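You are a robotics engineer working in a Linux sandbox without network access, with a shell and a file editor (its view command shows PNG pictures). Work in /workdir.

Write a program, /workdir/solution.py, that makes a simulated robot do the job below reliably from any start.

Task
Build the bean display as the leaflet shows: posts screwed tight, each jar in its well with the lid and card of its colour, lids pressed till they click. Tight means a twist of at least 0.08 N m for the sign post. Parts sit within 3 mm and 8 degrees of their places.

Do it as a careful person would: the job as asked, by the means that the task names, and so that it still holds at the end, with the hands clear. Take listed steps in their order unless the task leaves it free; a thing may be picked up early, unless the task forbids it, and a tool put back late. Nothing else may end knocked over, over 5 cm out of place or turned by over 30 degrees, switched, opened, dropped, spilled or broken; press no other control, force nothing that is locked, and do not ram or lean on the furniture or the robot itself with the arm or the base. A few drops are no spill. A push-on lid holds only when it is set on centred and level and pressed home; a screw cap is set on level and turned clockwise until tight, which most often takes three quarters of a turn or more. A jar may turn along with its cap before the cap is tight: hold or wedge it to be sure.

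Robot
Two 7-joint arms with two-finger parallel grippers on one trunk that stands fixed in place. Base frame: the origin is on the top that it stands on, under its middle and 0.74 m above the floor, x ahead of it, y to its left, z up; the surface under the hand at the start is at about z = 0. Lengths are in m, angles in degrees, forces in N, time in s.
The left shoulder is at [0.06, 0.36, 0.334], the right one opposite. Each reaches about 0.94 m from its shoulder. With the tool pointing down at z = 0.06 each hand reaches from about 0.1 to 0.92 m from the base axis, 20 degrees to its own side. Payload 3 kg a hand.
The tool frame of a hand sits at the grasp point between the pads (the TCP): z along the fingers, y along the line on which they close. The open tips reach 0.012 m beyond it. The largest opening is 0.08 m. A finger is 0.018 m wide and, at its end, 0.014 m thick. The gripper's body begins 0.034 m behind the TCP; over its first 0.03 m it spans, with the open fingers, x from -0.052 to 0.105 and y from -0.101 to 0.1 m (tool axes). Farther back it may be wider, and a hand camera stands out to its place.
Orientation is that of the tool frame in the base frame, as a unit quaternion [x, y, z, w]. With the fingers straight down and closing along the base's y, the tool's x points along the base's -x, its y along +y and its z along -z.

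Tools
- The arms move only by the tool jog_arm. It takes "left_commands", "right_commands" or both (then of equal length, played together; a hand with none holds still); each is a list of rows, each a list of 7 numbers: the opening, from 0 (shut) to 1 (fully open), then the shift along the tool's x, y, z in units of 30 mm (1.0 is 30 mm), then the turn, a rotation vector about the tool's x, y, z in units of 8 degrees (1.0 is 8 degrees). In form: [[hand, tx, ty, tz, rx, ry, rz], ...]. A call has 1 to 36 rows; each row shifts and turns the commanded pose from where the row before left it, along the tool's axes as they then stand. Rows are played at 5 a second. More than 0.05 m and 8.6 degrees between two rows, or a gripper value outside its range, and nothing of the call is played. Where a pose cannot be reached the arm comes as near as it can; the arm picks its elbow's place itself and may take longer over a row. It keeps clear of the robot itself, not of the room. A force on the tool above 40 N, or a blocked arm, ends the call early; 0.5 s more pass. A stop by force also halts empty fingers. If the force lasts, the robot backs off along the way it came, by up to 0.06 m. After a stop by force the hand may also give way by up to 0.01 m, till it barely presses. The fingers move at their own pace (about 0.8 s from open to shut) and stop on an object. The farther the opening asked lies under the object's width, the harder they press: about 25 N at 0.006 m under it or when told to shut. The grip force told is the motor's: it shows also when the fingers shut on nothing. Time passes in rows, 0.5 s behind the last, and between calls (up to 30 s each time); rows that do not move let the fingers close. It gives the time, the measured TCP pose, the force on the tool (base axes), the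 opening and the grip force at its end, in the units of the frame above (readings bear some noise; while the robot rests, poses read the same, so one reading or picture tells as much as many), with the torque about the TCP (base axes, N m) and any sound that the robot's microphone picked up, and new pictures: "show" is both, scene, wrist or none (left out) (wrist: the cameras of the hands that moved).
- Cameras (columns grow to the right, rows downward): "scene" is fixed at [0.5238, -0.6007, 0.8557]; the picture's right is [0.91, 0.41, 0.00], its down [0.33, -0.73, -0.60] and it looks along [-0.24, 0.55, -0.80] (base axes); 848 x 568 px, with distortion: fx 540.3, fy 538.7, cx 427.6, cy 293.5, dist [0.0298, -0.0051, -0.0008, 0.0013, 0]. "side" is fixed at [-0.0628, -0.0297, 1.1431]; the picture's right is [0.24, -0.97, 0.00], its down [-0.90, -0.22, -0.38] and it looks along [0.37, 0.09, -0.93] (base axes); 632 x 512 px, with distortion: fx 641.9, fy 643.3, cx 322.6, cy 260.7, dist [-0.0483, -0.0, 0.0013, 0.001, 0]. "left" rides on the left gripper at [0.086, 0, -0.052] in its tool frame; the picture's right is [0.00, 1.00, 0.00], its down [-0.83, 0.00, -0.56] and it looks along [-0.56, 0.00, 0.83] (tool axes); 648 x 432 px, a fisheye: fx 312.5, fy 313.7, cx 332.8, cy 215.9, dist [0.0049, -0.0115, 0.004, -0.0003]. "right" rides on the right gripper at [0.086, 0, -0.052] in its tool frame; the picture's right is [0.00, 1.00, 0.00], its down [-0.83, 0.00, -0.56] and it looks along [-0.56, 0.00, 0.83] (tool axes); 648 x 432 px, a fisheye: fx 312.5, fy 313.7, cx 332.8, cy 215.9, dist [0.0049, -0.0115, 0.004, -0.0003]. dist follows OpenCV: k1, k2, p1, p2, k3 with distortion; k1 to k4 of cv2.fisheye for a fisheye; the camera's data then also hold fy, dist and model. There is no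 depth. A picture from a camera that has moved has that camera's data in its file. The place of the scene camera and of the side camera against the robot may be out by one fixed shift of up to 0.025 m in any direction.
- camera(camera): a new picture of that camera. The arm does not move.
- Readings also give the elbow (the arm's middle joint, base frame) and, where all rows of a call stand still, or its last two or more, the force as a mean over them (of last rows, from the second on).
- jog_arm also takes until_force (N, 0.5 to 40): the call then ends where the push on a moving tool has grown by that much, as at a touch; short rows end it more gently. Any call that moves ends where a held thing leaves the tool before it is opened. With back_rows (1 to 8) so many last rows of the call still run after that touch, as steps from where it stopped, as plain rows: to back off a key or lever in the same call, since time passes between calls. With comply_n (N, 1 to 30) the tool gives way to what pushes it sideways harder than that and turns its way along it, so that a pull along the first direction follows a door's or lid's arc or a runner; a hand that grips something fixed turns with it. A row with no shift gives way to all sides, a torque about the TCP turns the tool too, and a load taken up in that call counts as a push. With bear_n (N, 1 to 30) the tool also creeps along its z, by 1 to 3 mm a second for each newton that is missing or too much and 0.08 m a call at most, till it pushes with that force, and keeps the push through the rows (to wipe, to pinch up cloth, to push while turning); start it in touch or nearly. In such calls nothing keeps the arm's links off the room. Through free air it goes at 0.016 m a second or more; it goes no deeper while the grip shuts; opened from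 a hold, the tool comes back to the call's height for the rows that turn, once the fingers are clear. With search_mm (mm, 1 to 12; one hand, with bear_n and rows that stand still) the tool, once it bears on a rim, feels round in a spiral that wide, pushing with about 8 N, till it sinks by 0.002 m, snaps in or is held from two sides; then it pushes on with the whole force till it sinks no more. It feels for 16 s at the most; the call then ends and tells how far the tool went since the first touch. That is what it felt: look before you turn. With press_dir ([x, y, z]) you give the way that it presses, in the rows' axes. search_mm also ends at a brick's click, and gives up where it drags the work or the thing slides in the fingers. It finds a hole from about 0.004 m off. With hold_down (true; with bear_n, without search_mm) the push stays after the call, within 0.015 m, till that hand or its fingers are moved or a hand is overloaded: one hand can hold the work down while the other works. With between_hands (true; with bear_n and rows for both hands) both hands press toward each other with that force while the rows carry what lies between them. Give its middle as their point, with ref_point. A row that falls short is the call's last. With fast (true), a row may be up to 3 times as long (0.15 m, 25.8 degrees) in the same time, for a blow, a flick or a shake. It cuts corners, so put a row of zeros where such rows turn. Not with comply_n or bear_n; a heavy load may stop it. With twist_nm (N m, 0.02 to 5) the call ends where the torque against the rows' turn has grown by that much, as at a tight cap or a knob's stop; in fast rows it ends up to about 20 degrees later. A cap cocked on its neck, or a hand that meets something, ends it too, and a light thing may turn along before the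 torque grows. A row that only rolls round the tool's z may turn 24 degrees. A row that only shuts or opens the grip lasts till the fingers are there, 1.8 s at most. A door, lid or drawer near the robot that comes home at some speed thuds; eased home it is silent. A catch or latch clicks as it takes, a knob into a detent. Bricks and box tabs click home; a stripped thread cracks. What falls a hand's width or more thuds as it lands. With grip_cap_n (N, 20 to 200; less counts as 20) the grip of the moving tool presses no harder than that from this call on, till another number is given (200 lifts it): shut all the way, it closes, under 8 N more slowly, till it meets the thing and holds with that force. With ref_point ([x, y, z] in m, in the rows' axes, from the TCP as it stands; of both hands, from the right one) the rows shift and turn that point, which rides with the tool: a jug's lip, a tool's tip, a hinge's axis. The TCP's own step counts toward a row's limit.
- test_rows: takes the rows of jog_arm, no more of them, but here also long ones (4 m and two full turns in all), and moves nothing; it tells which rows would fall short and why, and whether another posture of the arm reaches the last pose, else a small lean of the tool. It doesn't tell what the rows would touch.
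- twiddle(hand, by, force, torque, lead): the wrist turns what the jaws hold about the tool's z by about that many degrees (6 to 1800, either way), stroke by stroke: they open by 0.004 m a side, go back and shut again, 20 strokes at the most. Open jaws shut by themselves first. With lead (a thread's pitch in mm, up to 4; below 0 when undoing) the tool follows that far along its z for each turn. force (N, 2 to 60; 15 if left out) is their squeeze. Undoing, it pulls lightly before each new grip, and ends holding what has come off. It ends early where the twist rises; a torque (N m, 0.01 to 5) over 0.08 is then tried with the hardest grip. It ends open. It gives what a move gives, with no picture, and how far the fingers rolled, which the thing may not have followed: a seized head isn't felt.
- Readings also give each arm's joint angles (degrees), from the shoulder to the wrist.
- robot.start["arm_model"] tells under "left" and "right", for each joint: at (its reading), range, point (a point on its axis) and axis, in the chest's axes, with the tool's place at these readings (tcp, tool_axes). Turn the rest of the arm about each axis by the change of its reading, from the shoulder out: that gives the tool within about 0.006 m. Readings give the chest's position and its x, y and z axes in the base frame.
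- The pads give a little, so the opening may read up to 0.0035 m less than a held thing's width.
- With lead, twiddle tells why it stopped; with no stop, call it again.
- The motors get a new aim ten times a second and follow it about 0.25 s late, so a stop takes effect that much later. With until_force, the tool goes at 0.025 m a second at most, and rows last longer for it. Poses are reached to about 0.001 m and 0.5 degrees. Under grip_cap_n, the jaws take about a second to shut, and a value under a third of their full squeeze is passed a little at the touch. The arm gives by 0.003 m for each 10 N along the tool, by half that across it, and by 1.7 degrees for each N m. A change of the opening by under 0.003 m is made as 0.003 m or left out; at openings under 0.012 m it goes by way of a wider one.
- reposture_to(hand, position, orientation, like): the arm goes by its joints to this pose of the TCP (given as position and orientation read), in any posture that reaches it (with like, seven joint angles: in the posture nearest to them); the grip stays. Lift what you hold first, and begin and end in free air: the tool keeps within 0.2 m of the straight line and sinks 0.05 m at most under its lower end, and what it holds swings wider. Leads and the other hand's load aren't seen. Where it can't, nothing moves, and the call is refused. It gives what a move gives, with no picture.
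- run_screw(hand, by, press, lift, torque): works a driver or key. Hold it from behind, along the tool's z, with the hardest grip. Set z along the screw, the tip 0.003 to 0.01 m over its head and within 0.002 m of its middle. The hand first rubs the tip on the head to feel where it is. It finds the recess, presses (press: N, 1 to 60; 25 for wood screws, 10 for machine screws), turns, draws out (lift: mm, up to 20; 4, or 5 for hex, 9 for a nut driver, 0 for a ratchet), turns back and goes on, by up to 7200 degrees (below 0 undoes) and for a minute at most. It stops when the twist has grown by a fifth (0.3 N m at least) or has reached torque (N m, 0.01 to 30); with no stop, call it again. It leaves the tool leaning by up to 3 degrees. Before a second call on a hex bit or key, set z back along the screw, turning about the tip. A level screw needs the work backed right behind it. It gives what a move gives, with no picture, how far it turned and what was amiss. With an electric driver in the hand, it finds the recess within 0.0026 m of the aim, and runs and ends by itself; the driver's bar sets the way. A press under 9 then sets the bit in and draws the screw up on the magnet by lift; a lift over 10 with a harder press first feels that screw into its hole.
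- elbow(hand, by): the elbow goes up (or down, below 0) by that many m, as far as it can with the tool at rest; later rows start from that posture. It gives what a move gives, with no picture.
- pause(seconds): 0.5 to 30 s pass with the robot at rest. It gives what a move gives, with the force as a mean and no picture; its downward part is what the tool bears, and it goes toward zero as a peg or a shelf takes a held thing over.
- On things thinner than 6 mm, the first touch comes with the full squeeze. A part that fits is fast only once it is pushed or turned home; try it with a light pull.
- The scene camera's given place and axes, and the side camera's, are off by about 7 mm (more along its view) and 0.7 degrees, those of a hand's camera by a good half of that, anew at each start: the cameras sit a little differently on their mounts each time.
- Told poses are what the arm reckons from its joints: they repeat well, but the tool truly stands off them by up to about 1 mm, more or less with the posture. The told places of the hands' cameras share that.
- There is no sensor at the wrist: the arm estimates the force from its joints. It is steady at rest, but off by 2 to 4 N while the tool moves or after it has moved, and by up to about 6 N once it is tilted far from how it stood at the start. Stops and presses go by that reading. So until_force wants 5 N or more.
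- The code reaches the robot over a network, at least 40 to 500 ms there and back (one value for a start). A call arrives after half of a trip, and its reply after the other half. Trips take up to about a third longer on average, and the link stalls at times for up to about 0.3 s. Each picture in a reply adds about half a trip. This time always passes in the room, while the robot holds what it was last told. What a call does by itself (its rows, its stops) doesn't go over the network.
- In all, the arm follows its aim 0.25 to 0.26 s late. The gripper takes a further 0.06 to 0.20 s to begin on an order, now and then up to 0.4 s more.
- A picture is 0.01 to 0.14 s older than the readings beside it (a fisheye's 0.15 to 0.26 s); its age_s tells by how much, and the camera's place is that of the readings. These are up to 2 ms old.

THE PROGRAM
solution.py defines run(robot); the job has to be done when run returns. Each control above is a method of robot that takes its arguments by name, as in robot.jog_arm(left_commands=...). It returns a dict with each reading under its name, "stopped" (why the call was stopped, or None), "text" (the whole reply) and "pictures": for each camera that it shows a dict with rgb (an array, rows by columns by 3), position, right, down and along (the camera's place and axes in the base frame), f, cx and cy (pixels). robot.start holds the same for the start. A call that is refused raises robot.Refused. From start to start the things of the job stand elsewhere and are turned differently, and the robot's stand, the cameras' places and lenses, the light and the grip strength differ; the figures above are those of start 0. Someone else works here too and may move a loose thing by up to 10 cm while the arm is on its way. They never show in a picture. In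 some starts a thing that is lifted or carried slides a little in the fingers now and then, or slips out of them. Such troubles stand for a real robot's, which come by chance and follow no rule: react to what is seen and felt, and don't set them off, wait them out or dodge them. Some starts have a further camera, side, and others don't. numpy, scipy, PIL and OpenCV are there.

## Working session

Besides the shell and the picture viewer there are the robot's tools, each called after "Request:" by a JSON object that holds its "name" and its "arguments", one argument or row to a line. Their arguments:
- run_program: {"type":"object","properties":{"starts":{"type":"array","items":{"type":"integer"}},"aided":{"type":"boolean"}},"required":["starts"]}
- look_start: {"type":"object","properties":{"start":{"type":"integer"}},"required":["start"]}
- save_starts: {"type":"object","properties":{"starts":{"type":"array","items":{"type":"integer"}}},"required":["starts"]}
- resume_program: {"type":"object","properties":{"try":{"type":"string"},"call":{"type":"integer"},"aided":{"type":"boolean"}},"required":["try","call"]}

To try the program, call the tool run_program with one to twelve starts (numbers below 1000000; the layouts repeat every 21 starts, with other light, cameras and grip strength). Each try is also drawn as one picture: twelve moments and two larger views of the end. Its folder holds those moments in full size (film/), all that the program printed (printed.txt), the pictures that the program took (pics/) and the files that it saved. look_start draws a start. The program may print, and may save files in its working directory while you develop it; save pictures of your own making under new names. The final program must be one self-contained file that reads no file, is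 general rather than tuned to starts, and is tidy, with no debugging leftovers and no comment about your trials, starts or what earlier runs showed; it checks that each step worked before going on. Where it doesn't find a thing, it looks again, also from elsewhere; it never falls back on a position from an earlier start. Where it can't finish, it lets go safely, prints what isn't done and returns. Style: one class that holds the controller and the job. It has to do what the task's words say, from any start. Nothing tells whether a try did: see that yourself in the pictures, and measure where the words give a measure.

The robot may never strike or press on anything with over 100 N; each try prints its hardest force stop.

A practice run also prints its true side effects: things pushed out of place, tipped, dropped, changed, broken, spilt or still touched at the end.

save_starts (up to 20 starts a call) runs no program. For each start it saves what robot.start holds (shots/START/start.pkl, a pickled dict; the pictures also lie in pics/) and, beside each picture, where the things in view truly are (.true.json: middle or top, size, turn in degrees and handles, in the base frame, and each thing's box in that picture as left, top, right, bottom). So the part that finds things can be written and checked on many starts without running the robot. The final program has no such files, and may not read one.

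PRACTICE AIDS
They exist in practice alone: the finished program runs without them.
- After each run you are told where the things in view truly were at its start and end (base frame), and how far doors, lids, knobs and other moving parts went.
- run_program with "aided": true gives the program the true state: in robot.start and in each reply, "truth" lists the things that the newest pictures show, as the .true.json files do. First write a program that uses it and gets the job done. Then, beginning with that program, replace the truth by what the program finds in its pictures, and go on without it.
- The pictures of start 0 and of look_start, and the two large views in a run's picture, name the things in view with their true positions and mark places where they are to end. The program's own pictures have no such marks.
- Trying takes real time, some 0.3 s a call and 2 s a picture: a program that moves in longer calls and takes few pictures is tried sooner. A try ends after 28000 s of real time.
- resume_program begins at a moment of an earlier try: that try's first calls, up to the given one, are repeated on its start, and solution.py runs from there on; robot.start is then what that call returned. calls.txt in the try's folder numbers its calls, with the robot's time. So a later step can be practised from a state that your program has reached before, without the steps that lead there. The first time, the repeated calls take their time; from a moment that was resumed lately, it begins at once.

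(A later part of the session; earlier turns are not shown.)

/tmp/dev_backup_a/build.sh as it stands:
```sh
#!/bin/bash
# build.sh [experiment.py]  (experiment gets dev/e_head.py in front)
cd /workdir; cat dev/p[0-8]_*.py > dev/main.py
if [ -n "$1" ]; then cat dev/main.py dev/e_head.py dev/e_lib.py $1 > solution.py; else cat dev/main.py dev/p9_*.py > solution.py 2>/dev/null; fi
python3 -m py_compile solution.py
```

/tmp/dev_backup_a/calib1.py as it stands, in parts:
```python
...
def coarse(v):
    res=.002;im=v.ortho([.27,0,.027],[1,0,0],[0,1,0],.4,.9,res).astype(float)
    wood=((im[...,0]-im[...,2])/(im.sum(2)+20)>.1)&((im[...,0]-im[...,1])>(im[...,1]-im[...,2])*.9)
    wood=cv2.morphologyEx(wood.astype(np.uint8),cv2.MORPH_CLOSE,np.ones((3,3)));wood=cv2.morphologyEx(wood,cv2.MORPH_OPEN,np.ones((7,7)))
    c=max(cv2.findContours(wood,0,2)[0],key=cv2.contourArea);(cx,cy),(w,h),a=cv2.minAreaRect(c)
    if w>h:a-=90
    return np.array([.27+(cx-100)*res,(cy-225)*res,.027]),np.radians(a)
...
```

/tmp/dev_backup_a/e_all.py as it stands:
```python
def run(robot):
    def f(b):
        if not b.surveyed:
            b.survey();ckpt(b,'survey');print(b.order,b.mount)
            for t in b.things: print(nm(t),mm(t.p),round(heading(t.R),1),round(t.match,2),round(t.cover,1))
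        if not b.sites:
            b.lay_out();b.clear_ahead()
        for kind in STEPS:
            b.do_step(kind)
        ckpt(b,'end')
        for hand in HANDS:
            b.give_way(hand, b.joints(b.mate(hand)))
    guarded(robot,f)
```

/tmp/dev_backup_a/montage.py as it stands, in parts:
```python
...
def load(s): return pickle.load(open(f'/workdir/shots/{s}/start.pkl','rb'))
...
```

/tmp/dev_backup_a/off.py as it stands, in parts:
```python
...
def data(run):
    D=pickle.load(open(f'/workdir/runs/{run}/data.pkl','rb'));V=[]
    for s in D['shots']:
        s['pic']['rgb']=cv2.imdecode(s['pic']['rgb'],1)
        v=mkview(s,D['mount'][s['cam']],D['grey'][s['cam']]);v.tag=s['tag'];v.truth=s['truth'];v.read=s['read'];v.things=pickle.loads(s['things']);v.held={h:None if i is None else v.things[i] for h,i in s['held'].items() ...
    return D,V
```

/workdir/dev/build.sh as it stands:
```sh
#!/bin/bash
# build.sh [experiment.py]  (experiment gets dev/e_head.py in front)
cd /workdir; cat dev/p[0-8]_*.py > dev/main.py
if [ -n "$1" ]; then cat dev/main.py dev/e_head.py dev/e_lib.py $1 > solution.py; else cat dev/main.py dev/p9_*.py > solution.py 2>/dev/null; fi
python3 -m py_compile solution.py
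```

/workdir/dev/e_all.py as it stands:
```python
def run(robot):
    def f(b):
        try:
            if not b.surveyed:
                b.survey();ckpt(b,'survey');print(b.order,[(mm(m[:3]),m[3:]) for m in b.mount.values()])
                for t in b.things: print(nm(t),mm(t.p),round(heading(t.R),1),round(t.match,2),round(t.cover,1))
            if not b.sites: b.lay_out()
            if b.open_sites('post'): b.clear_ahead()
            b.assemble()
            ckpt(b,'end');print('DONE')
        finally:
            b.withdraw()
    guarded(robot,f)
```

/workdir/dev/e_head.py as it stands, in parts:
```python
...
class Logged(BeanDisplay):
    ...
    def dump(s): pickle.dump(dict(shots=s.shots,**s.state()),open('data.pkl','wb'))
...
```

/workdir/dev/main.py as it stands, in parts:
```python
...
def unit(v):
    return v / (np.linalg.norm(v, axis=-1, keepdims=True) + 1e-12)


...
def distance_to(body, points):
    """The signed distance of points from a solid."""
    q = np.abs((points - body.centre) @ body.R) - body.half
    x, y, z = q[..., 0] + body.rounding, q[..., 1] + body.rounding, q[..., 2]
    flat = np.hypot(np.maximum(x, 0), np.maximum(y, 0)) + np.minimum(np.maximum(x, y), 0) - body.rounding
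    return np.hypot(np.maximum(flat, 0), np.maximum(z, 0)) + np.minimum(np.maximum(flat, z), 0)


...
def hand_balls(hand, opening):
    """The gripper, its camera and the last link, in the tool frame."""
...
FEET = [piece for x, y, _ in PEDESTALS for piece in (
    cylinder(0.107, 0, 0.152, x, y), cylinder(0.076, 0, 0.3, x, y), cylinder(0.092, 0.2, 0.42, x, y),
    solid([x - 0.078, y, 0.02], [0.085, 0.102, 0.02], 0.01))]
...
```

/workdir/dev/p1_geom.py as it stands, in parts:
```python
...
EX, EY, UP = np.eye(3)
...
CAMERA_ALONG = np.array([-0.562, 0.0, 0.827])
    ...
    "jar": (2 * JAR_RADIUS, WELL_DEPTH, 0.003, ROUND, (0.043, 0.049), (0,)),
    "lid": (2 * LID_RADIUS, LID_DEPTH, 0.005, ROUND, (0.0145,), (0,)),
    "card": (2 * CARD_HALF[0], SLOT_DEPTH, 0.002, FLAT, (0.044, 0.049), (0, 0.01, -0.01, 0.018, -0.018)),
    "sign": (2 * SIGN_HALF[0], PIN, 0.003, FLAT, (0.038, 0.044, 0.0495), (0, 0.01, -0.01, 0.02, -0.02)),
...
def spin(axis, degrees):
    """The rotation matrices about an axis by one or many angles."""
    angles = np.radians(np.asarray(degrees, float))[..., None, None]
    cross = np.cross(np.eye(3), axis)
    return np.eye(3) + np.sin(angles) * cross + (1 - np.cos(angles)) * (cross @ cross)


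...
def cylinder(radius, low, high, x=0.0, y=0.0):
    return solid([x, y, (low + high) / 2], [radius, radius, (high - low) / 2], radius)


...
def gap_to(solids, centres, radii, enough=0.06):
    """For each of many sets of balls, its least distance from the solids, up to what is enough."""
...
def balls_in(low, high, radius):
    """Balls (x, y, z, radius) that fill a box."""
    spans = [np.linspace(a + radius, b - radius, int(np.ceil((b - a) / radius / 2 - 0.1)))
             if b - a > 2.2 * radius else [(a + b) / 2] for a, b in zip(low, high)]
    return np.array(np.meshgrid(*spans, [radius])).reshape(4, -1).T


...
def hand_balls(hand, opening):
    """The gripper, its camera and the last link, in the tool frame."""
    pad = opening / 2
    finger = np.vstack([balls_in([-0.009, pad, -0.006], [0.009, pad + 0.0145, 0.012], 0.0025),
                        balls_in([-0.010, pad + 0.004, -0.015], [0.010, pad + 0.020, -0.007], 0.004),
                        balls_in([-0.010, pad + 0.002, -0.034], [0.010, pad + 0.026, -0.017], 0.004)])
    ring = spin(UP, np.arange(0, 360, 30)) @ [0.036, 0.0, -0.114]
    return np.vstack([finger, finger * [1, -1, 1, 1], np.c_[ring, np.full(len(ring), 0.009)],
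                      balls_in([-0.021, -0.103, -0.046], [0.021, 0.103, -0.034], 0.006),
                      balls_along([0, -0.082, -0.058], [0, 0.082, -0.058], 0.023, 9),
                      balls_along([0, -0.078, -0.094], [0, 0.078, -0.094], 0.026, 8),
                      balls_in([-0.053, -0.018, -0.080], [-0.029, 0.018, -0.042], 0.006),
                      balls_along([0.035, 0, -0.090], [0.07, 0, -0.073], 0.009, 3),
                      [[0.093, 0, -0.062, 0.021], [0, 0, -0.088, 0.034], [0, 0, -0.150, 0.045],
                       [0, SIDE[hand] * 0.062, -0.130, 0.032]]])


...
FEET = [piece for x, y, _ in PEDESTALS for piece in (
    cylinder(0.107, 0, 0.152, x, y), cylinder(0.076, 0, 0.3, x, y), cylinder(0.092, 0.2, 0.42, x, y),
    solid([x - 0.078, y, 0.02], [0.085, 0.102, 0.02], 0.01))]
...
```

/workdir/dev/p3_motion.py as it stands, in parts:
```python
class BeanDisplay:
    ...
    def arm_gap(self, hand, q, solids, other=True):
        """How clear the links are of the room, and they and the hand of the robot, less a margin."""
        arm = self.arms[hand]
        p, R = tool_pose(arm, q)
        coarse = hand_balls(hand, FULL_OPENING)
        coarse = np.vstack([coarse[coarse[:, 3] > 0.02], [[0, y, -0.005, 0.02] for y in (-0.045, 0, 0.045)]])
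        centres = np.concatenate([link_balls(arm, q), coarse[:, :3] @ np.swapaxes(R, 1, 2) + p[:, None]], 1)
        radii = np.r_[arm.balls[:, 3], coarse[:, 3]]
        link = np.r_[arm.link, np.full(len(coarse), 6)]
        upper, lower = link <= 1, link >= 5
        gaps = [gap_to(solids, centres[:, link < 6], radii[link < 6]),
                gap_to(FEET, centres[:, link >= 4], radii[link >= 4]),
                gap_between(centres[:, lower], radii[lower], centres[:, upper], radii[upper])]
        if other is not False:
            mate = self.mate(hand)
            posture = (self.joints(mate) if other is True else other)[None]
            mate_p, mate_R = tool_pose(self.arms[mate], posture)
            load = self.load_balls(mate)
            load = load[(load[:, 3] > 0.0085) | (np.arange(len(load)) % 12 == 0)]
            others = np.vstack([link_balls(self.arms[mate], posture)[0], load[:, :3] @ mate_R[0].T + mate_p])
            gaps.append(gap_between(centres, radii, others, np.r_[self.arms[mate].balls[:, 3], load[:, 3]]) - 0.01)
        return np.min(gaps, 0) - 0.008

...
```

```bash
cd /workdir/dev; cat ../runs/024_start7/log.txt | cut -c1-200; cat > t.py <<'E'
from fake import *
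import re
out,ql,qr,arms=pickle.load(open('/workdir/runs/024_start7/probe.pkl','rb'))
print(len(out))
from collections import Counter,defaultdict
print(Counter(re.sub(r'[\d.]+','#',o[-1])[:110] for o in out).most_common(8))
tab=defaultdict(list);data=[]
for phi,z,yaw,pitch,a,e,R,r in out:
    m=re.findall(r'row (\d+): ([^;]*); short by ([\d.]+) m and ([\d.]+)',r)
    if m and m[0][0]=='4' and "robot's body" in m[0][1] and float(m[0][3])<.6:
        tab[z,pitch,yaw].append(round(float(m[0][2])*1000));data.append((phi,z,yaw,pitch,e+unit(a-e)*float(m[0][2]),R))
pickle.dump(data,open('out/guard.pkl','wb'))
for z in (.02,.066):
  print('z',z,'yaw  ',' '.join(f'{y:4d}' for y in range(-165,181,15)))
  for pitch in (0,15,-15,30,-30,42,-42,52):
    print(f'   pitch {pitch:3d}',' '.join(f'{min(tab[z,pitch,y]):4d}' if tab[z,pitch,y] else '   .' for y in range(-165,181,15)))
E
python3 t.py
```

```text
True [-77.1 -19.9  -2.4 109.7  -0.7  85.4   0.4]
[ 38.4   7.   18.6 115.   -3.   58.3   8.3]
936
[("left hand would fall short: row # (row #: the arm would meet the robot's body; short by # m and # degrees; no ", 472), ('left hand would fall short: row # (row #: the arm would meet the other arm; short by # m and # degrees; no cle', 85), ('left hand would fall short: row #, #, # (row #: the arm is stretched; short by # m and # degrees; no clear pos', 81), ("left hand would fall short: row #, #, #, # (row #: the arm would meet the robot's body; short by # m and # deg", 78), ("left hand would fall short: row #, # (row #: the arm would meet the robot's body; short by # m and # degrees; ", 60), ("left hand would fall short: row #, #, # (row #: the arm would meet the robot's body; short by # m and # degree", 60), ('left hand would fall short: row #, #, # (row #: the arm would meet the other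 arm; short by # m and # degrees; ', 48), ('left hand would fall short: row #, # (row #: the arm would meet the other arm; short by # m and # degrees; no ', 36)]
z 0.02 yaw   -165 -150 -135 -120 -105  -90  -75  -60  -45  -30  -15    0   15   30   45   60   75   90  105  120  135  150  165  180
   pitch   0  159  158  165  191  202  206  202  188  167  192  210  211  208  189  250    .  204  205  204  194  173  158  159  156
   pitch  15  182  178  189  205  212  205  198  180  156  180  191  193  191  177  155  181  198  205  208  208  203  192  184  185
   pitch -15  146  144  151  178  198  205  210  202  190  203  223  225  220    .    .    .  208  205  199  180  152  145  146  143
   pitch  30  225  211  212  221  216  204  191  167  148  160  166  164  166  156  145  169  190  204  210  217  225  217  223  230
   pitch -30  130  130  137  165  190  203  215  220  210  211  225  234    .    .    .    .  211  204  191  168  138  132  130  127
   pitch  42    .  242  229  230  216  201  185  158  138  143  145  143  145  141  137  161    .  217  211  223  238  240    .    .
   pitch -42  115  119  134  161  185  201  215  228  227  242    .    .    .    .    .    .  211  203  185  158  135  120  116  113
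   pitch  52    .    .  240  234  215  201  179  150  133  128  126  125  128  125  134  154  181  200  212  225  245    .    .    .
z 0.066 yaw   -165 -150 -135 -120 -105  -90  -75  -60  -45  -30  -15    0   15   30   45   60   75   90  105  120  135  150  165  180
   pitch   0  159  158  165  191  203  207  204  192  169  192  211  214  211  194  250    .  204  205  204  194  175  156  159  156
   pitch  15    .    .    .    .    .    .    .    .    .    .    .    .    .    .    .    .    .    .    .    .    .    .    .    .
   pitch -15    .    .    .    .    .    .    .    .    .    .    .    .    .    .    .    .    .    .    .    .    .    .    .    .
   pitch  30    .    .    .  219  216  204  193  167  148  134    .    .    .  135  148  172  207  204  210  217  223  215    .    .
   pitch -30  130  135  147  165  191  203  214  216  212    .    .    .    .    .    .    .  211  204  193  171  148  135  130  127
   pitch  42    .    .  229  230  216  203  186  161  148  135  122    .  124  137  148  161    .    .  211  223  238  238    .    .
   pitch -42  121  134  148  158  185  201  215  228  227  217    .    .    .    .    .    .  212  204  186  163  148  135  122  113
   pitch  52    .    .    .    .    .    .    .    .    .    .    .    .    .    .    .    .    .    .    .    .    .    .    .    .
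```

```bash
cd /workdir/dev; cat > t.py <<'E'
from fake import *
from collections import defaultdict
data=pickle.load(open('out/guard.pkl','rb'))
B=hand_balls('left',.012)
tab=defaultdict(list)
for phi,z,yaw,pitch,p,R in data:
    C=B[:,:3]@R.T+p
    d=np.min([distance_to(s,C)-B[:,3] for s in FEET],0);i=d.argmin()
    tab[z,pitch,yaw].append((round(d[i]*1000),B[i]))
for z in (.02,.066):
  print('z',z,'yaw  ',' '.join(f'{y:4d}' for y in range(-165,181,15)))
  for pitch in (0,15,-15,30,-30,42,-42,52):
    if any(tab[z,pitch,y] for y in range(-165,181,15)):
      print(f'   pitch {pitch:3d}',' '.join(f'{min(t[0] for t in tab[z,pitch,y]):4d}' if tab[z,pitch,y] else '   .' for y in range(-165,181,15)))
for k in [(.066,30,-60),(.066,30,-75),(.066,30,60),(.066,-30,-120),(.066,-30,120),(.02,30,120),(.02,30,180),(.02,-30,180),(.02,-15,180),(.02,0,180),(.02,-42,180),(.02,15,120),(.02,15,180)]: print(k,[(a,(b*1000).round()) for a,b in tab[k]])
E
python3 t.py
```

```text
z 0.02 yaw   -165 -150 -135 -120 -105  -90  -75  -60  -45  -30  -15    0   15   30   45   60   75   90  105  120  135  150  165  180
   pitch   0   -3   -1  -10   -7   -8   -6   -8  -10   -8   -7   -5  -10   -7  -10   67    .   -6   -7   -6   -5   -3   -1   -3   -4
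   pitch  15   -5   -4  -10   -6   -3   -6   -8   -9  -12   -6   -7   -9   -7   -9  -13   -8   -8   -6   -7   -3   -2   -2   -3   -4
   pitch -15   -2   -3  -10  -11   -8   -6   -5   -9   -9   -5   -4   -9   -7    .    .    .   -7   -6   -7   -9   -9   -2   -2   -3
   pitch  30    2   -1   -7   -3   -2   -6   -9  -11  -10   -8   -9  -14   -9  -12  -13   -9  -10   -6   -8   -7   -4   -8    0    3
   pitch -30   -2   -3   -9  -12  -10   -7   -3   -4   -9   -1   -7   -6    .    .    .    .   -7   -6   -9  -10   -8   -1   -2   -3
   pitch  42    .   11   -3   -1   -2   -8  -10  -10   -8   -8   -9  -13   -9  -10   -9   -8    .    8   -7   -8   -5   -5    .    .
   pitch -42   -9   -9   -3   -8  -10   -8   -3   -3   -5   11    .    .    .    .    .    .   -7   -6  -10  -10   -2   -8   -8   -7
   pitch  52    .    .   -1   -1   -4   -7  -11  -10   -1   -7  -10  -11   -8  -10    0   -7   -9   -8   -7  -10   -7    .    .    .
z 0.066 yaw   -165 -150 -135 -120 -105  -90  -75  -60  -45  -30  -15    0   15   30   45   60   75   90  105  120  135  150  165  180
   pitch   0   -3   -1   -9   -7   -7   -5   -6   -6   -6   -7   -4   -7   -4   -5   67    .   -6   -7   -6   -5   -1   -3   -3   -4
   pitch  30    .    .    .   -5   -2   -6   -7  -11   -3   -7    .    .    .   -7   -3   -6    6   -6   -8   -7    3    3    .    .
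   pitch -30   -2    2   -2  -12   -9   -7   -4   -8   -7    .    .    .    .    .    .    .   -7   -6   -7   -7   -1    2   -2   -3
   pitch  42    .    .   -3   -1   -2   -6   -9   -8    8    2   -2    .    0    2    8   -8    .    .   -7   -8   -3   -5    .    .
   pitch -42   -3    6    8  -10  -10   -8   -3   -3   -5   -4    .    .    .    .    .    .   -6   -5   -9   -6    8    7   -2   -7
(0.066, 30, -60) [(-11, array([ 15., -97., -40.,   6.])), (-7, array([ 15., -97., -40.,   6.]))]
(0.066, 30, -75) [(-2, array([ 15., -97., -40.,   6.])), (-7, array([ 15., -97., -40.,   6.]))]
(0.066, 30, 60) [(-6, array([ 15.,  97., -40.,   6.])), (-3, array([ 15.,  97., -40.,   6.]))]
(0.066, -30, -120) [(-9, array([-15., -97., -40.,   6.])), (-9, array([-15., -97., -40.,   6.])), (-12, array([-15., -97., -40.,   6.]))]
(0.066, -30, 120) [(-7, array([-15.,  97., -40.,   6.]))]
(0.02, 30, 120) [(-5, array([  0.,  78., -94.,  26.])), (-7, array([  0.,  78., -94.,  26.]))]
(0.02, 30, 180) [(11, array([   0.,    0., -150.,   45.])), (3, array([   0.,    0., -150.,   45.])), (3, array([   0.,    0., -150.,   45.]))]
(0.02, -30, 180) [(-3, array([-47.,   0., -48.,   6.])), (-3, array([-47.,   0., -48.,   6.]))]
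(0.02, -15, 180) [(-3, array([-47.,   0., -48.,   6.])), (-3, array([-47.,   0., -48.,   6.]))]
(0.02, 0, 180) [(-4, array([-47.,   0., -74.,   6.]))]
(0.02, -42, 180) [(-7, array([-6.,  8., 10.,  2.])), (-7, array([-6.,  8., 10.,  2.]))]
(0.02, 15, 120) [(-2, array([  0.,  78., -94.,  26.])), (-3, array([  0.,  78., -94.,  26.]))]
(0.02, 15, 180) [(-4, array([   0.,    0., -150.,   45.]))]
```

```bash
cd /workdir/dev; python3 - <<'E'
import re
s=open('p1_geom.py').read()
s=s.replace('''    ring = spin(UP, np.arange(0, 360, 30)) @ [0.036, 0.0, -0.114]
    return np.vstack([finger, finger * [1, -1, 1, 1], np.c_[ring, np.full(len(ring), 0.009)],
''','''    ring = spin(UP, np.arange(0, 360, 30)) @ [0.036, 0.0, -0.114]
    camera = np.array(list(itertools.product((-0.0085, 0.0085), repeat=3))) @ spin(EY, 34) + [0.093, 0, -0.062]
    return np.vstack([finger, finger * [1, -1, 1, 1], np.c_[ring, np.full(len(ring), 0.009)],
                      np.c_[camera, np.full(len(camera), 0.0065)],
''')
s=s.replace("balls_in([-0.053, -0.018, -0.080], [-0.029, 0.018, -0.042], 0.006),","balls_in([-0.055, -0.018, -0.080], [-0.031, 0.018, -0.042], 0.006),")
s=s.replace("[[0.093, 0, -0.062, 0.021], [0, 0, -0.088, 0.034]","[[0.093, 0, -0.062, 0.015], [0, 0, -0.088, 0.034]")
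s=s.replace("cylinder(0.107, 0, 0.152, x, y)","cylinder(0.101, 0, 0.155, x, y)")
s=s.replace('ROUND, (0.0145,), (0,)),','ROUND, (0.0145,), (0, 0.007, -0.007)),')
s=s.replace("(0, 0.01, -0.01, 0.018, -0.018)),","(0, 0.012, -0.012, 0.022, -0.022)),")
open('p1_geom.py','w').write(s)
s=open('p3_motion.py').read()
s=s.replace("coarse = np.vstack([coarse[coarse[:, 3] > 0.02], [[0, y, -0.005, 0.02] for y in (-0.045, 0, 0.045)]])","coarse = np.vstack([coarse[coarse[:, 3] > 0.012], [[0, y, -0.005, 0.02] for y in (-0.045, 0, 0.045)]])")
s=s.replace("        upper, lower = link <= 1, link >= 5\n","        upper, lower, stout = link <= 1, link >= 5, (link >= 4) & (radii > 0.04)\n")
s=s.replace("gap_to(FEET, centres[:, link >= 4], radii[link >= 4]),","gap_to(FEET, centres[:, stout], radii[stout]),")
open('p3_motion.py','w').write(s)
E
./build.sh dev/e_all.py; python3 t.py | head -15;  python3 - <<'E'
import sys; sys.path.insert(0,'/workdir/dev')
from fake import *
print(spin(EY,34).T@UP, CAMERA_ALONG)
E
```

```text
z 0.02 yaw   -165 -150 -135 -120 -105  -90  -75  -60  -45  -30  -15    0   15   30   45   60   75   90  105  120  135  150  165  180
   pitch   0    2    3   -4   -1   -2    0   -2   -4   -2   -1    1   -1   -1   -3   73    .    0   -1    0    1    3    3    2    0
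   pitch  15    0    1   -4    0    3    0   -2   -3   -2    1    0    1    0   -2   -3   -2   -2    0   -1    3    4    4    2    1
   pitch -15    2    1   -4   -5   -2    0    1   -3   -3    2    2    0   -1    .    .    .   -1    0   -1   -3   -3    2    2    1
   pitch  30    8    5   -1    3    4    0   -3   -5   -1    0    0   -2    0   -4   -4   -3   -4    0   -2   -1    2   -2    6    9
   pitch -30    2    1   -3   -6   -4   -1    3    2   -3    5   -1    4    .    .    .    .   -1    0   -3   -4   -2    3    2    2
   pitch  42    .   17    3    5    4   -2   -4   -4    0    0   -1   -1   -1   -2   -1   -2    .   14   -1   -2    1    1    .    .
   pitch -42   -3   -3    3   -2   -4   -2    3    3    1   17    .    .    .    .    .    .   -1    0   -4   -4    4   -2   -2   -1
   pitch  52    .    .    5    5    2   -1   -5   -4    6    0   -2   -1    0   -3    7   -1   -3   -2   -1   -4   -1    .    .    .
z 0.066 yaw   -165 -150 -135 -120 -105  -90  -75  -60  -45  -30  -15    0   15   30   45   60   75   90  105  120  135  150  165  180
   pitch   0    2    3   -4   -1   -1    1    0    0    0   -1    2    2    2    1   73    .    0   -1    0    1    5    1    2    0
   pitch  30    .    .    .    1    4    0   -1   -5    0   -4    .    .    .   -4    0    0   12    0   -2   -1    8    5    .    .
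   pitch -30    2    6    4   -6   -3   -1    2   -2   -1    .    .    .    .    .    .    .   -1    0   -1   -1    5    6    2    2
   pitch  42    .    .    3    5    4    0   -3   -2   14    6    1    .    3    6   14   -2    .    .   -1   -2    2    0    .    .
   pitch -42    3   12   14   -4   -4   -2    3    3    1    0    .    .    .    .    .    .    0    1   -3    0   14   13    4   -1
[-0.56  0.    0.83] [-0.56  0.    0.83]
```

```bash
cd /workdir/dev; cat > t2.py <<'E'
from fake import *
data=pickle.load(open('out/guard.pkl','rb'))
B=hand_balls('left',.012)
for top in (.155,.16,.165,.17,.18):
    F=[cylinder(.101,0,top,.06,-.36)]+FEET
    g=np.array([gap_to(F,(B[:,:3]@R.T+p)[None],B[:,3])[0]*1000 for phi,z,yaw,pitch,p,R in data if z>.05 and pitch])
    print(top,np.percentile(g,[0,5,25,50,75,90,95]).round())
E
python3 t2.py; sed -i 's/cylinder(0.101, 0, 0.155, x, y)/cylinder(0.101, 0, 0.165, x, y)/' p1_geom.py; ./build.sh dev/e_all.py; (OMP_NUM_THREADS=1 timeout 540 python3 plantest.py 0 1 2 3 4 5 6 > /tmp/pt1.txt 2>&1 &  OMP_NUM_THREADS=1 timeout 540 python3 plantest.py 7 12 14 16 17 20 9 > /tmp/pt2.txt 2>&1; wait); cat /tmp/pt1.txt /tmp/pt2.txt
```

```text
0.155 [-6. -4. -1.  2.  6. 13. 15.]
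0.16 [-9. -4. -1.  1.  5. 13. 14.]
0.165 [-14.  -6.  -2.   1.   4.  12.  14.]
0.17 [-19.  -9.  -2.   1.   4.  12.  14.]
0.18 [-25. -12.  -2.   1.   4.  12.  14.]
0 [0.26 0.03] 27 s (2s)
1 [ 0.26 -0.12] 35 s (2s) | li:r15 c14
2 [ 0.26 -0.17] 35 s (2s) | ca:r42 c12
3 [ 0.2  -0.12] 44 s (3s) | po:l15 c4 | li:r52 c14 | FAIL card[array([ 289., -499.])]
4 [ 0.26 -0.17] 46 s (2s) | ca:r42 c12
5 [ 0.26 -0.17] 39 s (1s) | ca:r42 c12
6 [ 0.26 -0.17] 34 s (2s) | ca:r42 c12
7 [ 0.26 -0.17] 35 s (2s) | ca:r42 c12
12 [ 0.26 -0.17] 45 s (3s) | ca:r42 c12
14 [ 0.26 -0.07] 47 s (2s) | FAIL jar[array([298.,  77.])]
16 [ 0.26 -0.17] 47 s (2s) | ca:r42 c12
17 [ 0.26 -0.02] 44 s (2s) | SLIDE
20 [0.26 0.03] 32 s (2s) | SLIDE
9 [ 0.2  -0.02] 41 s (1s)
```

```bash
cd /workdir/dev; sed -i 's/cylinder(0.101, 0, 0.165, x, y)/cylinder(0.101, 0, 0.158, x, y)/' p1_geom.py; ./build.sh dev/e_all.py
```

```text
(no output)
```

Request:
{"name": "run_program", "arguments": {
  "starts": [21,23,14,22],
  "aided": true
}}

```text
start 21: the program ran to its end; ended at 1196 s after 504 calls; force stops 0; side effects: none; picture: runs/025_start21/film.png
truly, at the start (base frame, m): house blend jar middle [0.485, 0.402, 0.031], turned -29.0 degrees; house blend card middle [0.324, -0.301, 0.028], turned -81.0 degrees; highland coffee jar middle [0.268, 0.289, 0.031], turned -107.0 degrees; highland coffee card middle [0.312, -0.222, 0.028], turned -81.0 degrees; filter coffee jar middle [0.125, 0.231, 0.031], turned 135.0 degrees; filter coffee card middle [0.379, -0.293, 0.028], turned -81.0 degrees; valley coffee jar middle [0.26, 0.372, 0.031], turned 139.0 degrees; valley coffee card middle [0.367, -0.214, 0.028], turned -81.0 degrees; brass finial middle [0.446, -0.16, 0.013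], turned 174.0 degrees; brass finial middle [0.038, 0.186, 0.013], turned 157.0 degrees; header sign middle [0.368, 0.029, 0.023], turned -93.0 degrees; jar lid middle [0.185, -0.341, 0.008], turned 98.0 degrees; jar lid middle [0.552, 0.317, 0.008], turned 25.0 degrees; jar lid middle [0.505, -0.338, 0.008], turned -21.0 degrees; jar lid middle [0.448, -0.092, 0.008], turned -93.0 degrees; sign post middle [0.381, 0.325, 0.09], turned -82.0 degrees
truly, at the end (base frame, m): house blend jar middle [0.257, 0.155, 0.045], turned -162.0 degrees; house blend card middle [0.207, 0.155, 0.037], turned -90.0 degrees; highland coffee jar middle [0.258, 0.072, 0.045], turned -137.0 degrees; highland coffee card middle [0.207, 0.071, 0.037], turned -90.0 degrees; filter coffee jar middle [0.257, -0.013, 0.045], turned 88.0 degrees; filter coffee card middle [0.207, -0.013, 0.037], turned -90.0 degrees; valley coffee jar middle [0.258, -0.098, 0.045], turned -127.0 degrees; valley coffee card middle [0.207, -0.097, 0.037], turned -90.0 degrees; brass finial middle [0.298, -0.137, 0.181], turned 39.0 degrees; brass finial middle [0.298, 0.194, 0.181], turned 141.0 degrees; header sign middle [0.298, 0.029, 0.146], turned -90.0 degrees; jar lid middle [0.257, 0.155, 0.074], turned -51.0 degrees; jar lid middle [0.258, 0.072, 0.074], turned -20.0 degrees; jar lid middle [0.257, -0.013, 0.074], turned 38.0 degrees; jar lid middle [0.258, -0.098, 0.074], turned 105.0 degrees; sign post middle [0.298, -0.136, 0.1], turned -98.0 degrees
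85 pics; 504 calls; cpu 61 clock 1196.2

start 23: the program ran to its end; ended at 1500 s after 530 calls; force stops 0; side effects: none; picture: runs/025_start23/film.png
truly, at the start (base frame, m): house blend jar middle [0.51, 0.16, 0.031], turned 0.0 degrees; house blend card middle [0.299, -0.505, 0.028], turned -75.0 degrees; highland coffee jar middle [0.063, 0.108, 0.031], turned 153.0 degrees; highland coffee card middle [0.278, -0.428, 0.028], turned -75.0 degrees; filter coffee jar middle [0.413, 0.147, 0.031], turned -180.0 degrees; filter coffee card middle [0.353, -0.49, 0.028], turned -75.0 degrees; valley coffee jar middle [0.148, 0.074, 0.031], turned -145.0 degrees; valley coffee card middle [0.332, -0.413, 0.028], turned -75.0 degrees; brass finial middle [0.425, 0.046, 0.013], turned 9.0 degrees; brass finial middle [0.419, -0.267, 0.013], turned -172.0 degrees; header sign middle [0.368, -0.161, 0.023], turned -91.0 degrees; jar lid middle [0.14, -0.529, 0.008], turned -155.0 degrees; jar lid middle [0.44, -0.097, 0.008], turned -94.0 degrees; jar lid middle [0.458, -0.419, 0.008], turned 8.0 degrees; jar lid middle [0.463, -0.505, 0.008], turned -5.0 degrees; sign post middle [0.314, 0.158, 0.09], turned -89.0 degrees
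truly, at the end (base frame, m): house blend jar middle [0.257, -0.039, 0.045], turned 127.0 degrees; house blend card middle [0.206, -0.041, 0.037], turned -90.0 degrees; highland coffee jar middle [0.256, -0.125, 0.045], turned 169.0 degrees; highland coffee card middle [0.206, -0.125, 0.037], turned 90.0 degrees; filter coffee jar middle [0.257, -0.208, 0.045], turned 150.0 degrees; filter coffee card middle [0.206, -0.208, 0.037], turned 90.0 degrees; valley coffee jar middle [0.257, -0.292, 0.045], turned -54.0 degrees; valley coffee card middle [0.206, -0.292, 0.037], turned 90.0 degrees; brass finial middle [0.296, -0.001, 0.181], turned -6.0 degrees; brass finial middle [0.296, -0.331, 0.181], turned 173.0 degrees; header sign middle [0.297, -0.165, 0.146], turned -90.0 degrees; jar lid middle [0.257, -0.039, 0.074], turned 82.0 degrees; jar lid middle [0.256, -0.125, 0.074], turned -79.0 degrees; jar lid middle [0.257, -0.208, 0.074], turned 127.0 degrees; jar lid middle [0.257, -0.292, 0.074], turned 40.0 degrees; sign post middle [0.297, -0.331, 0.1], turned 78.0 degrees
84 pics; 530 calls; cpu 74 clock 1499.3

start 14: the program ran to its end; ended at 1443 s after 590 calls; force stops 0; side effects: none; picture: runs/025_start14/film.png
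truly, at the start (base frame, m): house blend jar middle [0.459, 0.264, 0.031], turned 85.0 degrees; house blend card middle [0.26, -0.5, 0.028], turned -87.0 degrees; highland coffee jar middle [0.168, 0.101, 0.031], turned -90.0 degrees; highland coffee card middle [0.255, -0.42, 0.028], turned -87.0 degrees; filter coffee jar middle [0.298, 0.077, 0.031], turned 69.0 degrees; filter coffee card middle [0.316, -0.497, 0.028], turned -87.0 degrees; valley coffee jar middle [0.109, 0.178, 0.031], turned -22.0 degrees; valley coffee card middle [0.311, -0.417, 0.028], turned -87.0 degrees; brass finial middle [0.323, 0.238, 0.013], turned -107.0 degrees; brass finial middle [0.463, -0.085, 0.013], turned -127.0 degrees; header sign middle [0.379, -0.091, 0.023], turned -89.0 degrees; jar lid middle [0.454, -0.263, 0.008], turned -14.0 degrees; jar lid middle [0.442, -0.166, 0.008], turned 104.0 degrees; jar lid middle [0.138, -0.584, 0.008], turned 71.0 degrees; jar lid middle [0.396, -0.436, 0.008], turned -135.0 degrees; sign post middle [0.452, 0.071, 0.09], turned -83.0 degrees
truly, at the end (base frame, m): house blend jar middle [0.259, -0.041, 0.045], turned 42.0 degrees; house blend card middle [0.208, -0.042, 0.037], turned -89.0 degrees; highland coffee jar middle [0.26, -0.125, 0.045], turned -74.0 degrees; highland coffee card middle [0.209, -0.125, 0.037], turned 91.0 degrees; filter coffee jar middle [0.263, -0.209, 0.045], turned 107.0 degrees; filter coffee card middle [0.211, -0.208, 0.037], turned 91.0 degrees; valley coffee jar middle [0.264, -0.292, 0.045], turned 160.0 degrees; valley coffee card middle [0.213, -0.292, 0.037], turned 91.0 degrees; brass finial middle [0.305, -0.33, 0.181], turned -75.0 degrees; brass finial middle [0.298, 0.0,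 0.181], turned 153.0 degrees; header sign middle [0.301, -0.166, 0.146], turned -89.0 degrees; jar lid middle [0.259, -0.041, 0.074], turned -118.0 degrees; jar lid middle [0.26, -0.125, 0.074], turned 74.0 degrees; jar lid middle [0.263, -0.209, 0.074], turned -167.0 degrees; jar lid middle [0.264, -0.292, 0.074], turned -74.0 degrees; sign post middle [0.298, 0.0, 0.1], turned -88.0 degrees
90 pics; 587 calls; cpu 166 clock 1442.5

start 22: the program ran to its end; ended at 1498 s after 536 calls; force stops 0; side effects: none; picture: runs/025_start22/film.png
truly, at the start (base frame, m): house blend jar middle [0.422, -0.103, 0.031], turned -26.0 degrees; house blend card middle [0.327, -0.455, 0.028], turned -90.0 degrees; highland coffee jar middle [0.132, -0.092, 0.031], turned 37.0 degrees; highland coffee card middle [0.327, -0.375, 0.028], turned -90.0 degrees; filter coffee jar middle [0.09, 0.108, 0.031], turned 43.0 degrees; filter coffee card middle [0.383, -0.455, 0.028], turned -90.0 degrees; valley coffee jar middle [0.591, 0.149, 0.031], turned 179.0 degrees; valley coffee card middle [0.383, -0.375, 0.028], turned -90.0 degrees; brass finial middle [0.133, 0.207, 0.013], turned 75.0 degrees; brass finial middle [0.086, 0.021, 0.013], turned 157.0 degrees; header sign middle [0.355, -0.105, 0.023], turned -89.0 degrees; jar lid middle [0.246, -0.378, 0.008], turned -133.0 degrees; jar lid middle [0.446, -0.408, 0.008], turned 89.0 degrees; jar lid middle [0.462, -0.512, 0.008], turned 10.0 degrees; jar lid middle [0.42, -0.247, 0.008], turned 63.0 degrees; sign post middle [0.428, 0.061, 0.09], turned -102.0 degrees
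truly, at the end (base frame, m): house blend jar middle [0.258, 0.007, 0.045], turned 19.0 degrees; house blend card middle [0.208, 0.007, 0.037], turned -90.0 degrees; highland coffee jar middle [0.259, -0.078, 0.045], turned 67.0 degrees; highland coffee card middle [0.208, -0.076, 0.037], turned -90.0 degrees; filter coffee jar middle [0.259, -0.163, 0.045], turned 58.0 degrees; filter coffee card middle [0.208, -0.161, 0.037], turned 90.0 degrees; valley coffee jar middle [0.26, -0.246, 0.045], turned -122.0 degrees; valley coffee card middle [0.208, -0.245, 0.037], turned -90.0 degrees; brass finial middle [0.299, -0.284, 0.181], turned 120.0 degrees; brass finial middle [0.299, 0.046, 0.181], turned 68.0 degrees; header sign middle [0.298, -0.12, 0.146], turned -90.0 degrees; jar lid middle [0.258, 0.007, 0.074], turned 108.0 degrees; jar lid middle [0.259, -0.078, 0.074], turned 148.0 degrees; jar lid middle [0.259, -0.163, 0.074], turned 70.0 degrees; jar lid middle [0.26, -0.246, 0.074], turned 61.0 degrees; sign post middle [0.299, 0.046, 0.1], turned -110.0 degrees
82 pics; 536 calls; cpu 178 clock 1497.7
```

```bash
cd /workdir; mkdir -p /tmp/dev_backup_b; cp dev/*.py dev/*.sh /tmp/dev_backup_b/; for s in 21 23 14 22; do echo "#### $s"; grep -v '^      #\|^-- ckpt [0-9]* ==.*xxx' runs/025_start$s/log.txt | grep -i 'FAIL\|SHORT\|REFUSED\|RELOCATE\|FALSE\|Error\|DONE\|search_mm\|twiddle' | cut -c1-200; done
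```

```text
#### 21
   [61] twiddle right the twist at the wrist rose to the torque asked for [298.7 194.9 162.1] [ 1.  -0.9  0.6]
   [62] twiddle right the twist at the wrist rose to the torque asked for [298.6 194.7 162.2] [0.9 0.1 1.4]
   [85] twiddle right the twist at the wrist rose to the torque asked for [ 298.1 -135.9  163.3] [-0.8  0.   1.3]
   [86] twiddle right the twist at the wrist rose to the torque asked for [ 298.1 -135.9  163.2] [-0.7  0.4  0.7]
   RELOCATE red jar True [ 0.4 -0.6  0. ]
   CARRY_OUT FAILED
   SITS FALSE
   RELOCATE red jar True [ 0.7 -0.5  0. ]
   RELOCATE blue jar True [-29.3 -60.3   0. ]
   CARRY_OUT FAILED
   [247] bear 8 {'search_mm': 3} sank -6.7 went [ 0.3 -0.6 -6.8] F [ 0.9  1.7 -0.9]
   [251] SHORT left by [-1.2  0.7 -3.2] [0.47 0.05 0.11] at [257.9 -97.9 137.9] q [  62.7   10.7    3.8  137.9   -1.4   31.4 -127.4] | []
   [252] SHORT left by [-1.2  0.6 -3.4] [0.47 0.05 0.11] at [257.9 -98.  137.7] q [  62.7   10.7    3.8  137.8   -1.4   31.4 -127.4] | []
   [253] SHORT left by [-1.2  0.6 -3.4] [0.47 0.05 0.11] at [257.9 -98.  137.7] q [  62.7   10.7    3.8  137.8   -1.4   31.4 -127.4] | []
   [317] SHORT left by [  0.3  -1.  -28.3] [0.05 0.13 0.02] at [240.3 154.6 160.6] q [162.6   3.5 -69.9 169.8 106.8 -33.2 -16.9] | ['left hand out of reach, approached as far as the arm can: row 8 (ro
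   [456] bear 8 {'search_mm': 3} sank -57.2 went [  0.1   2.2 -56.8] F [ 1.1 -0.6  0.1]
-- ckpt end DONE
#### 23
   [67] bear 8 {'search_mm': 3} sank -0.5 went [ 3.1  1.  -0.5] F [-1.4 -0.3  2.2]
   [67] lower False off [3.5 1.  9. ] F [-1.4 -0.3  2.2] w 0.0076
   [75] bear 8 {'search_mm': 3} sank -0.4 went [ 2.8  0.8 -0.4] F [-0.5 -0.2  2.5]
   [75] lower False off [2.8 0.8 8.5] F [-0.5 -0.2  2.5] w 0.0076
   [84] twiddle left the twist at the wrist rose to the torque asked for [299.9  -5.6 161.4] [-0.5  0.2 -0.1]
   [85] twiddle left the twist at the wrist rose to the torque asked for [299.9  -5.5 161.2] [-0.5  0.3 -0.1]
   [111] bear 8 {'search_mm': 3} sank -0.4 went [ 0.1 -2.5 -0.4] F [0.1 0.6 3.9]
   [111] lower False off [-0.1 -3.4  5.1] F [0.1 0.6 3.9] w 0.0076
   [119] bear 8 {'search_mm': 3} sank -0.7 went [ 3.   0.6 -0.7] F [-1.1  0.   4.3]
   [119] lower False off [3.  0.3 5.2] F [-1.1  0.   4.3] w 0.0076
   [129] twiddle left the twist at the wrist rose to the torque asked for [ 296.4 -330.1  163.3] [ 0.6 -0.4  0.7]
   [130] twiddle left the twist at the wrist rose to the torque asked for [ 296.5 -330.   163.1] [ 0.7 -0.4  0.6]
   SITS FALSE
   RELOCATE yellow jar True [1.3 0.6 0. ]
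   [238] SHORT left by [-1.   1.  -3.2] [0.27 0.31 0.  ] at [ 255.7 -123.9  141. ] q [ 67.1  13.3   0.9 133.1  -1.1  33.7  98.6] | []
   [239] SHORT left by [-1.   1.  -3.5] [0.38 0.34 0.  ] at [ 255.7 -123.9  140.7] q [ 67.1  13.4   0.9 133.1  -1.1  33.7  98.6] | []
   [282] bear 8 {'search_mm': 3} sank -7.2 went [-0.5  2.1 -7.2] F [ 0.5 -2.5 -1.7]
   [306] bear 8 {'search_mm': 3} sank -9.2 went [-0.5  0.  -9.1] F [0.6 1.3 0.6]
   [330] bear 8 {'search_mm': 3} sank -13.9 went [ -0.3   1.6 -13.9] F [-0.5  1.2  1.2]
   [408] bear 8 {'search_mm': 3} sank -12.5 went [ -2.4  -1.5 -12.5] F [-0.5  1.9 -0.7]
   CARRY_OUT FAILED
   CARRY_OUT FAILED
   [509] bear 8 {'search_mm': 3} sank -10.1 went [  0.9  -0.2 -10.1] F [-0.9 -1.3  0. ]
-- ckpt end DONE
#### 14
   [65] twiddle left the twist at the wrist rose to the torque asked for [298.9  -3.8 164.4] [-0.6 -0.5 -1.2]
   [66] twiddle left the twist at the wrist rose to the torque asked for [299.1  -3.6 164.3] [-1.9 -0.2 -0.6]
   [84] bear 8 {'search_mm': 3} sank -0.3 went [ 3.1  0.2 -0.3] F [-2.7 -1.   3.7]
   [84] lower False off [ 3.4 -0.1  9.2] F [-2.7 -1.   3.7] w 0.0077
   [91] twiddle left the twist at the wrist rose to the torque asked for [ 299.1 -333.3  163.4] [ 1.2  0.1 -0.3]
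   [92] twiddle left the twist at the wrist rose to the torque asked for [ 299.4 -333.1  163.4] [ 1.  -0.4  1.4]
   RELOCATE green jar True [76.9 15.8  0. ]
   CARRY_OUT FAILED
   [161] REFUSED reposture_to it found no way there; nothing moved left [  8.99 -22.98  -5.71 106.65 -45.77  46.8  -49.09] [0.6  0.41 0.74] from [  0.2 -35.   -0.1  94.9  -0.2  85.2   0.3] [  47.2   -
   RELOCATE yellow jar True [-0.5  0.   0. ]
   CARRY_OUT FAILED
   TRAVEL FAILED left [  35.15   42.36   39.61  105.72  -39.06   30.64 -174.21] from [  64.1    6.5   -9.5  158.2 -157.4  -29.  -161.3]
   TRAVEL FAILED left [  72.69   33.2     0.48  108.51    0.77   23.3  -182.85] from [  64.1    6.5   -9.5  158.2 -157.4  -29.  -161.3]
   TRAVEL FAILED left [ 82.76  36.75  -8.14  98.79 -14.56  42.01 -93.25] from [  64.1    6.5   -9.5  158.2 -157.4  -29.  -161.3]
   TRAVEL FAILED left [  67.38    6.53  -12.64  158.32 -156.95  -28.96 -161.88] from [  64.1    6.5   -9.5  158.2 -157.4  -29.  -161.3]
   TRAVEL FAILED left [  67.38    6.53  -12.64  158.32 -156.95  -28.96 -161.88] from [  64.1    6.5   -9.5  158.2 -157.4  -29.  -161.3]
   CARRY_OUT FAILED
   CARRY_OUT FAILED
   TRAVEL FAILED right [ -21.82    4.85   66.49  160.79  143.48  -30.   -206.  ] from [ 69.3  18.8  13.9 132.9  22.8  24.7  91.7]
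   TRAVEL FAILED right [ -21.82    4.85   66.49  160.79  143.48  -30.   -206.  ] from [ 69.3  18.8  13.9 132.9  22.8  24.7  91.7]
   TRAVEL FAILED right [ -21.82    4.85   66.49  160.79  143.48  -30.   -206.  ] from [ 69.3  18.8  13.9 132.9  22.8  24.7  91.7]
   CARRY_OUT FAILED
   TRAVEL FAILED right [100.7  -13.34 -71.49 161.72 149.72 -25.71  57.67] from [ 47.7  24.2  35.7 128.4 -25.4  34.5  42.4]
   TRAVEL FAILED right [100.7  -13.34 -71.49 161.72 149.72 -25.71  57.67] from [ 47.7  24.2  35.7 128.4 -25.4  34.5  42.4]
   TRAVEL FAILED right [ 99.79 -12.38 -71.17 161.4  151.71 -25.35  70.2 ] from [ 47.7  24.2  35.7 128.4 -25.4  34.5  42.4]
   CARRY_OUT FAILED
   [284] REFUSED reposture_to it found no way there; nothing moved right [ 45.57  10.22   2.32 141.25 146.58 -26.4  -83.37] [ 0.36 -0.17  0.14] from [ 41.  -19.9  -0.6  69.7  -0.4  85.3   0.2] [140.9 
   [285] REFUSED reposture_to it found no way there; nothing moved right [ 45.57  10.22   2.32 141.25 146.58 -26.4  -83.37] [ 0.36 -0.17  0.14] from [ 41.  -19.9  -0.6  69.7  -0.5  85.3   0.2] [ 91.4 
   [317] SHORT left by [-0.7  0.7 -5.4] [0.45 0.35 0.  ] at [ 257.4 -126.2  139.5] q [ 66.7  13.8   1.2 132.9  -1.5  33.   39. ] | []
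   [336] SHORT left by [-0.4  1.2 -4. ] [0.34 0.12 0.41] at [259.  -41.7 140.7] q [ 63.3   3.6   0.3 147.8   0.5  28.1 -41.7] | []
   [358] bear 8 {'search_mm': 3} sank -7.3 went [ 1.6 -1.2 -6.9] F [-0.7  1.5  1.2]
   [403] bear 8 {'search_mm': 3} sank -14.0 went [  0.2   0.5 -14. ] F [-0.5  0.3  1.1]
   [428] bear 8 {'search_mm': 3} sank -13.9 went [ -2.9  -0.2 -13.9] F [ 0.5 -1.8 -2.8]
   [562] bear 8 {'search_mm': 3} sank -9.7 went [ 2.8  1.8 -9.7] F [-2.7  0.5  0.3]
-- ckpt end DONE
#### 22
   [66] twiddle left the twist at the wrist rose to the torque asked for [298.2  45.1 163.3] [-0.6 -1.8 -0.1]
   [67] twiddle left the twist at the wrist rose to the torque asked for [298.   45.2 163.3] [-1.3 -2.5 -0.6]
   [86] twiddle left the twist at the wrist rose to the torque asked for [ 300.4 -283.4  163.9] [-1.1 -2.4  0.8]
   [205] SHORT left by [ 0.5  1.8 -6.9] [-0.23 -0.    0.11] at [ 258.8 -245.5  134.9] q [ 71.3  29.4   0.8 108.2  -2.3  41.7  73.9] | []
   TRAVEL FAILED right [  62.58   -1.91   -0.    153.96   -0.     27.96 -117.74] from [  32.     7.1  -47.1  162.6 -157.9  -13.7 -171.4]
   TRAVEL FAILED right [  61.42   -2.45   -0.    154.65   -0.     27.81 -193.91] from [  32.     7.1  -47.1  162.6 -157.9  -13.7 -171.4]
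   TRAVEL FAILED right [ 61.9   -0.39  -0.01 151.98  -0.    28.41 -13.43] from [  32.     7.1  -47.1  162.6 -157.9  -13.7 -171.4]
   CARRY_OUT FAILED
   TRAVEL FAILED right [ -45.35   12.65   96.66  159.87  -38.56    9.99 -167.98] from [  -1.2   14.8  -20.4  155.8 -154.9  -26.6 -180.8]
   TRAVEL FAILED right [ 53.91  -3.16   9.87 157.71  37.14  17.43 103.68] from [  -1.2   14.8  -20.4  155.8 -154.9  -26.6 -180.8]
   TRAVEL FAILED right [ 74.99  -2.71 -13.38 155.49 -35.84  23.94 -86.2 ] from [  -1.2   14.8  -20.4  155.8 -154.9  -26.6 -180.8]
   CARRY_OUT FAILED
   TRAVEL FAILED right [ 61.05  -0.69  -0.   152.31  -0.    28.39  45.69] from [  31.6    6.5  -45.9  162.8 -159.8  -13.6 -168.6]
   TRAVEL FAILED right [ -36.06   22.31   91.12  151.67  -40.44   35.83 -195.56] from [  31.6    6.5  -45.9  162.8 -159.8  -13.6 -168.6]
   TRAVEL FAILED right [  61.52   -2.34   -0.    154.43   -0.     27.91 -193.84] from [  31.6    6.5  -45.9  162.8 -159.8  -13.6 -168.6]
   CARRY_OUT FAILED
   TRAVEL FAILED right [ 76.47  -1.82 -13.1  153.31 -32.26  29.17 -73.59] from [   2.2   14.6  -24.2  156.5 -153.1  -26.4 -182.7]
   TRAVEL FAILED right [ 53.94  -3.07   9.9  157.64  37.14  17.41 103.65] from [   2.2   14.6  -24.2  156.5 -153.1  -26.4 -182.7]
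   TRAVEL FAILED right [ -45.08   12.52   96.54  159.87  -38.26    9.89 -168.17] from [   2.2   14.6  -24.2  156.5 -153.1  -26.4 -182.7]
   CARRY_OUT FAILED
   TRAVEL FAILED right [  62.46   -2.06   -0.    154.     -0.     28.05 -132.93] from [  32.8    6.6  -46.2  162.7 -159.6  -13.5 -167.9]
   TRAVEL FAILED right [ 61.99  -0.48  -0.01 151.96  -0.    28.52 -13.41] from [  32.8    6.6  -46.2  162.7 -159.6  -13.5 -167.9]
   TRAVEL FAILED right [ 60.97  -0.95  -0.   152.57  -0.    28.38  60.57] from [  32.8    6.6  -46.2  162.7 -159.6  -13.5 -167.9]
   CARRY_OUT FAILED
   [351] bear 8 {'search_mm': 3} sank -8.3 went [ 0.  -0.3 -8.3] F [1.4 0.5 0. ]
   [506] bear 8 {'search_mm': 3} sank -10.9 went [ -1.3   0.3 -10.9] F [-0.2  0.4  0.9]
   [531] bear 8 {'search_mm': 3} sank -12.7 went [  2.   -1.2 -12.7] F [-0.5 -0.6  0.6]
-- ckpt end DONE
```

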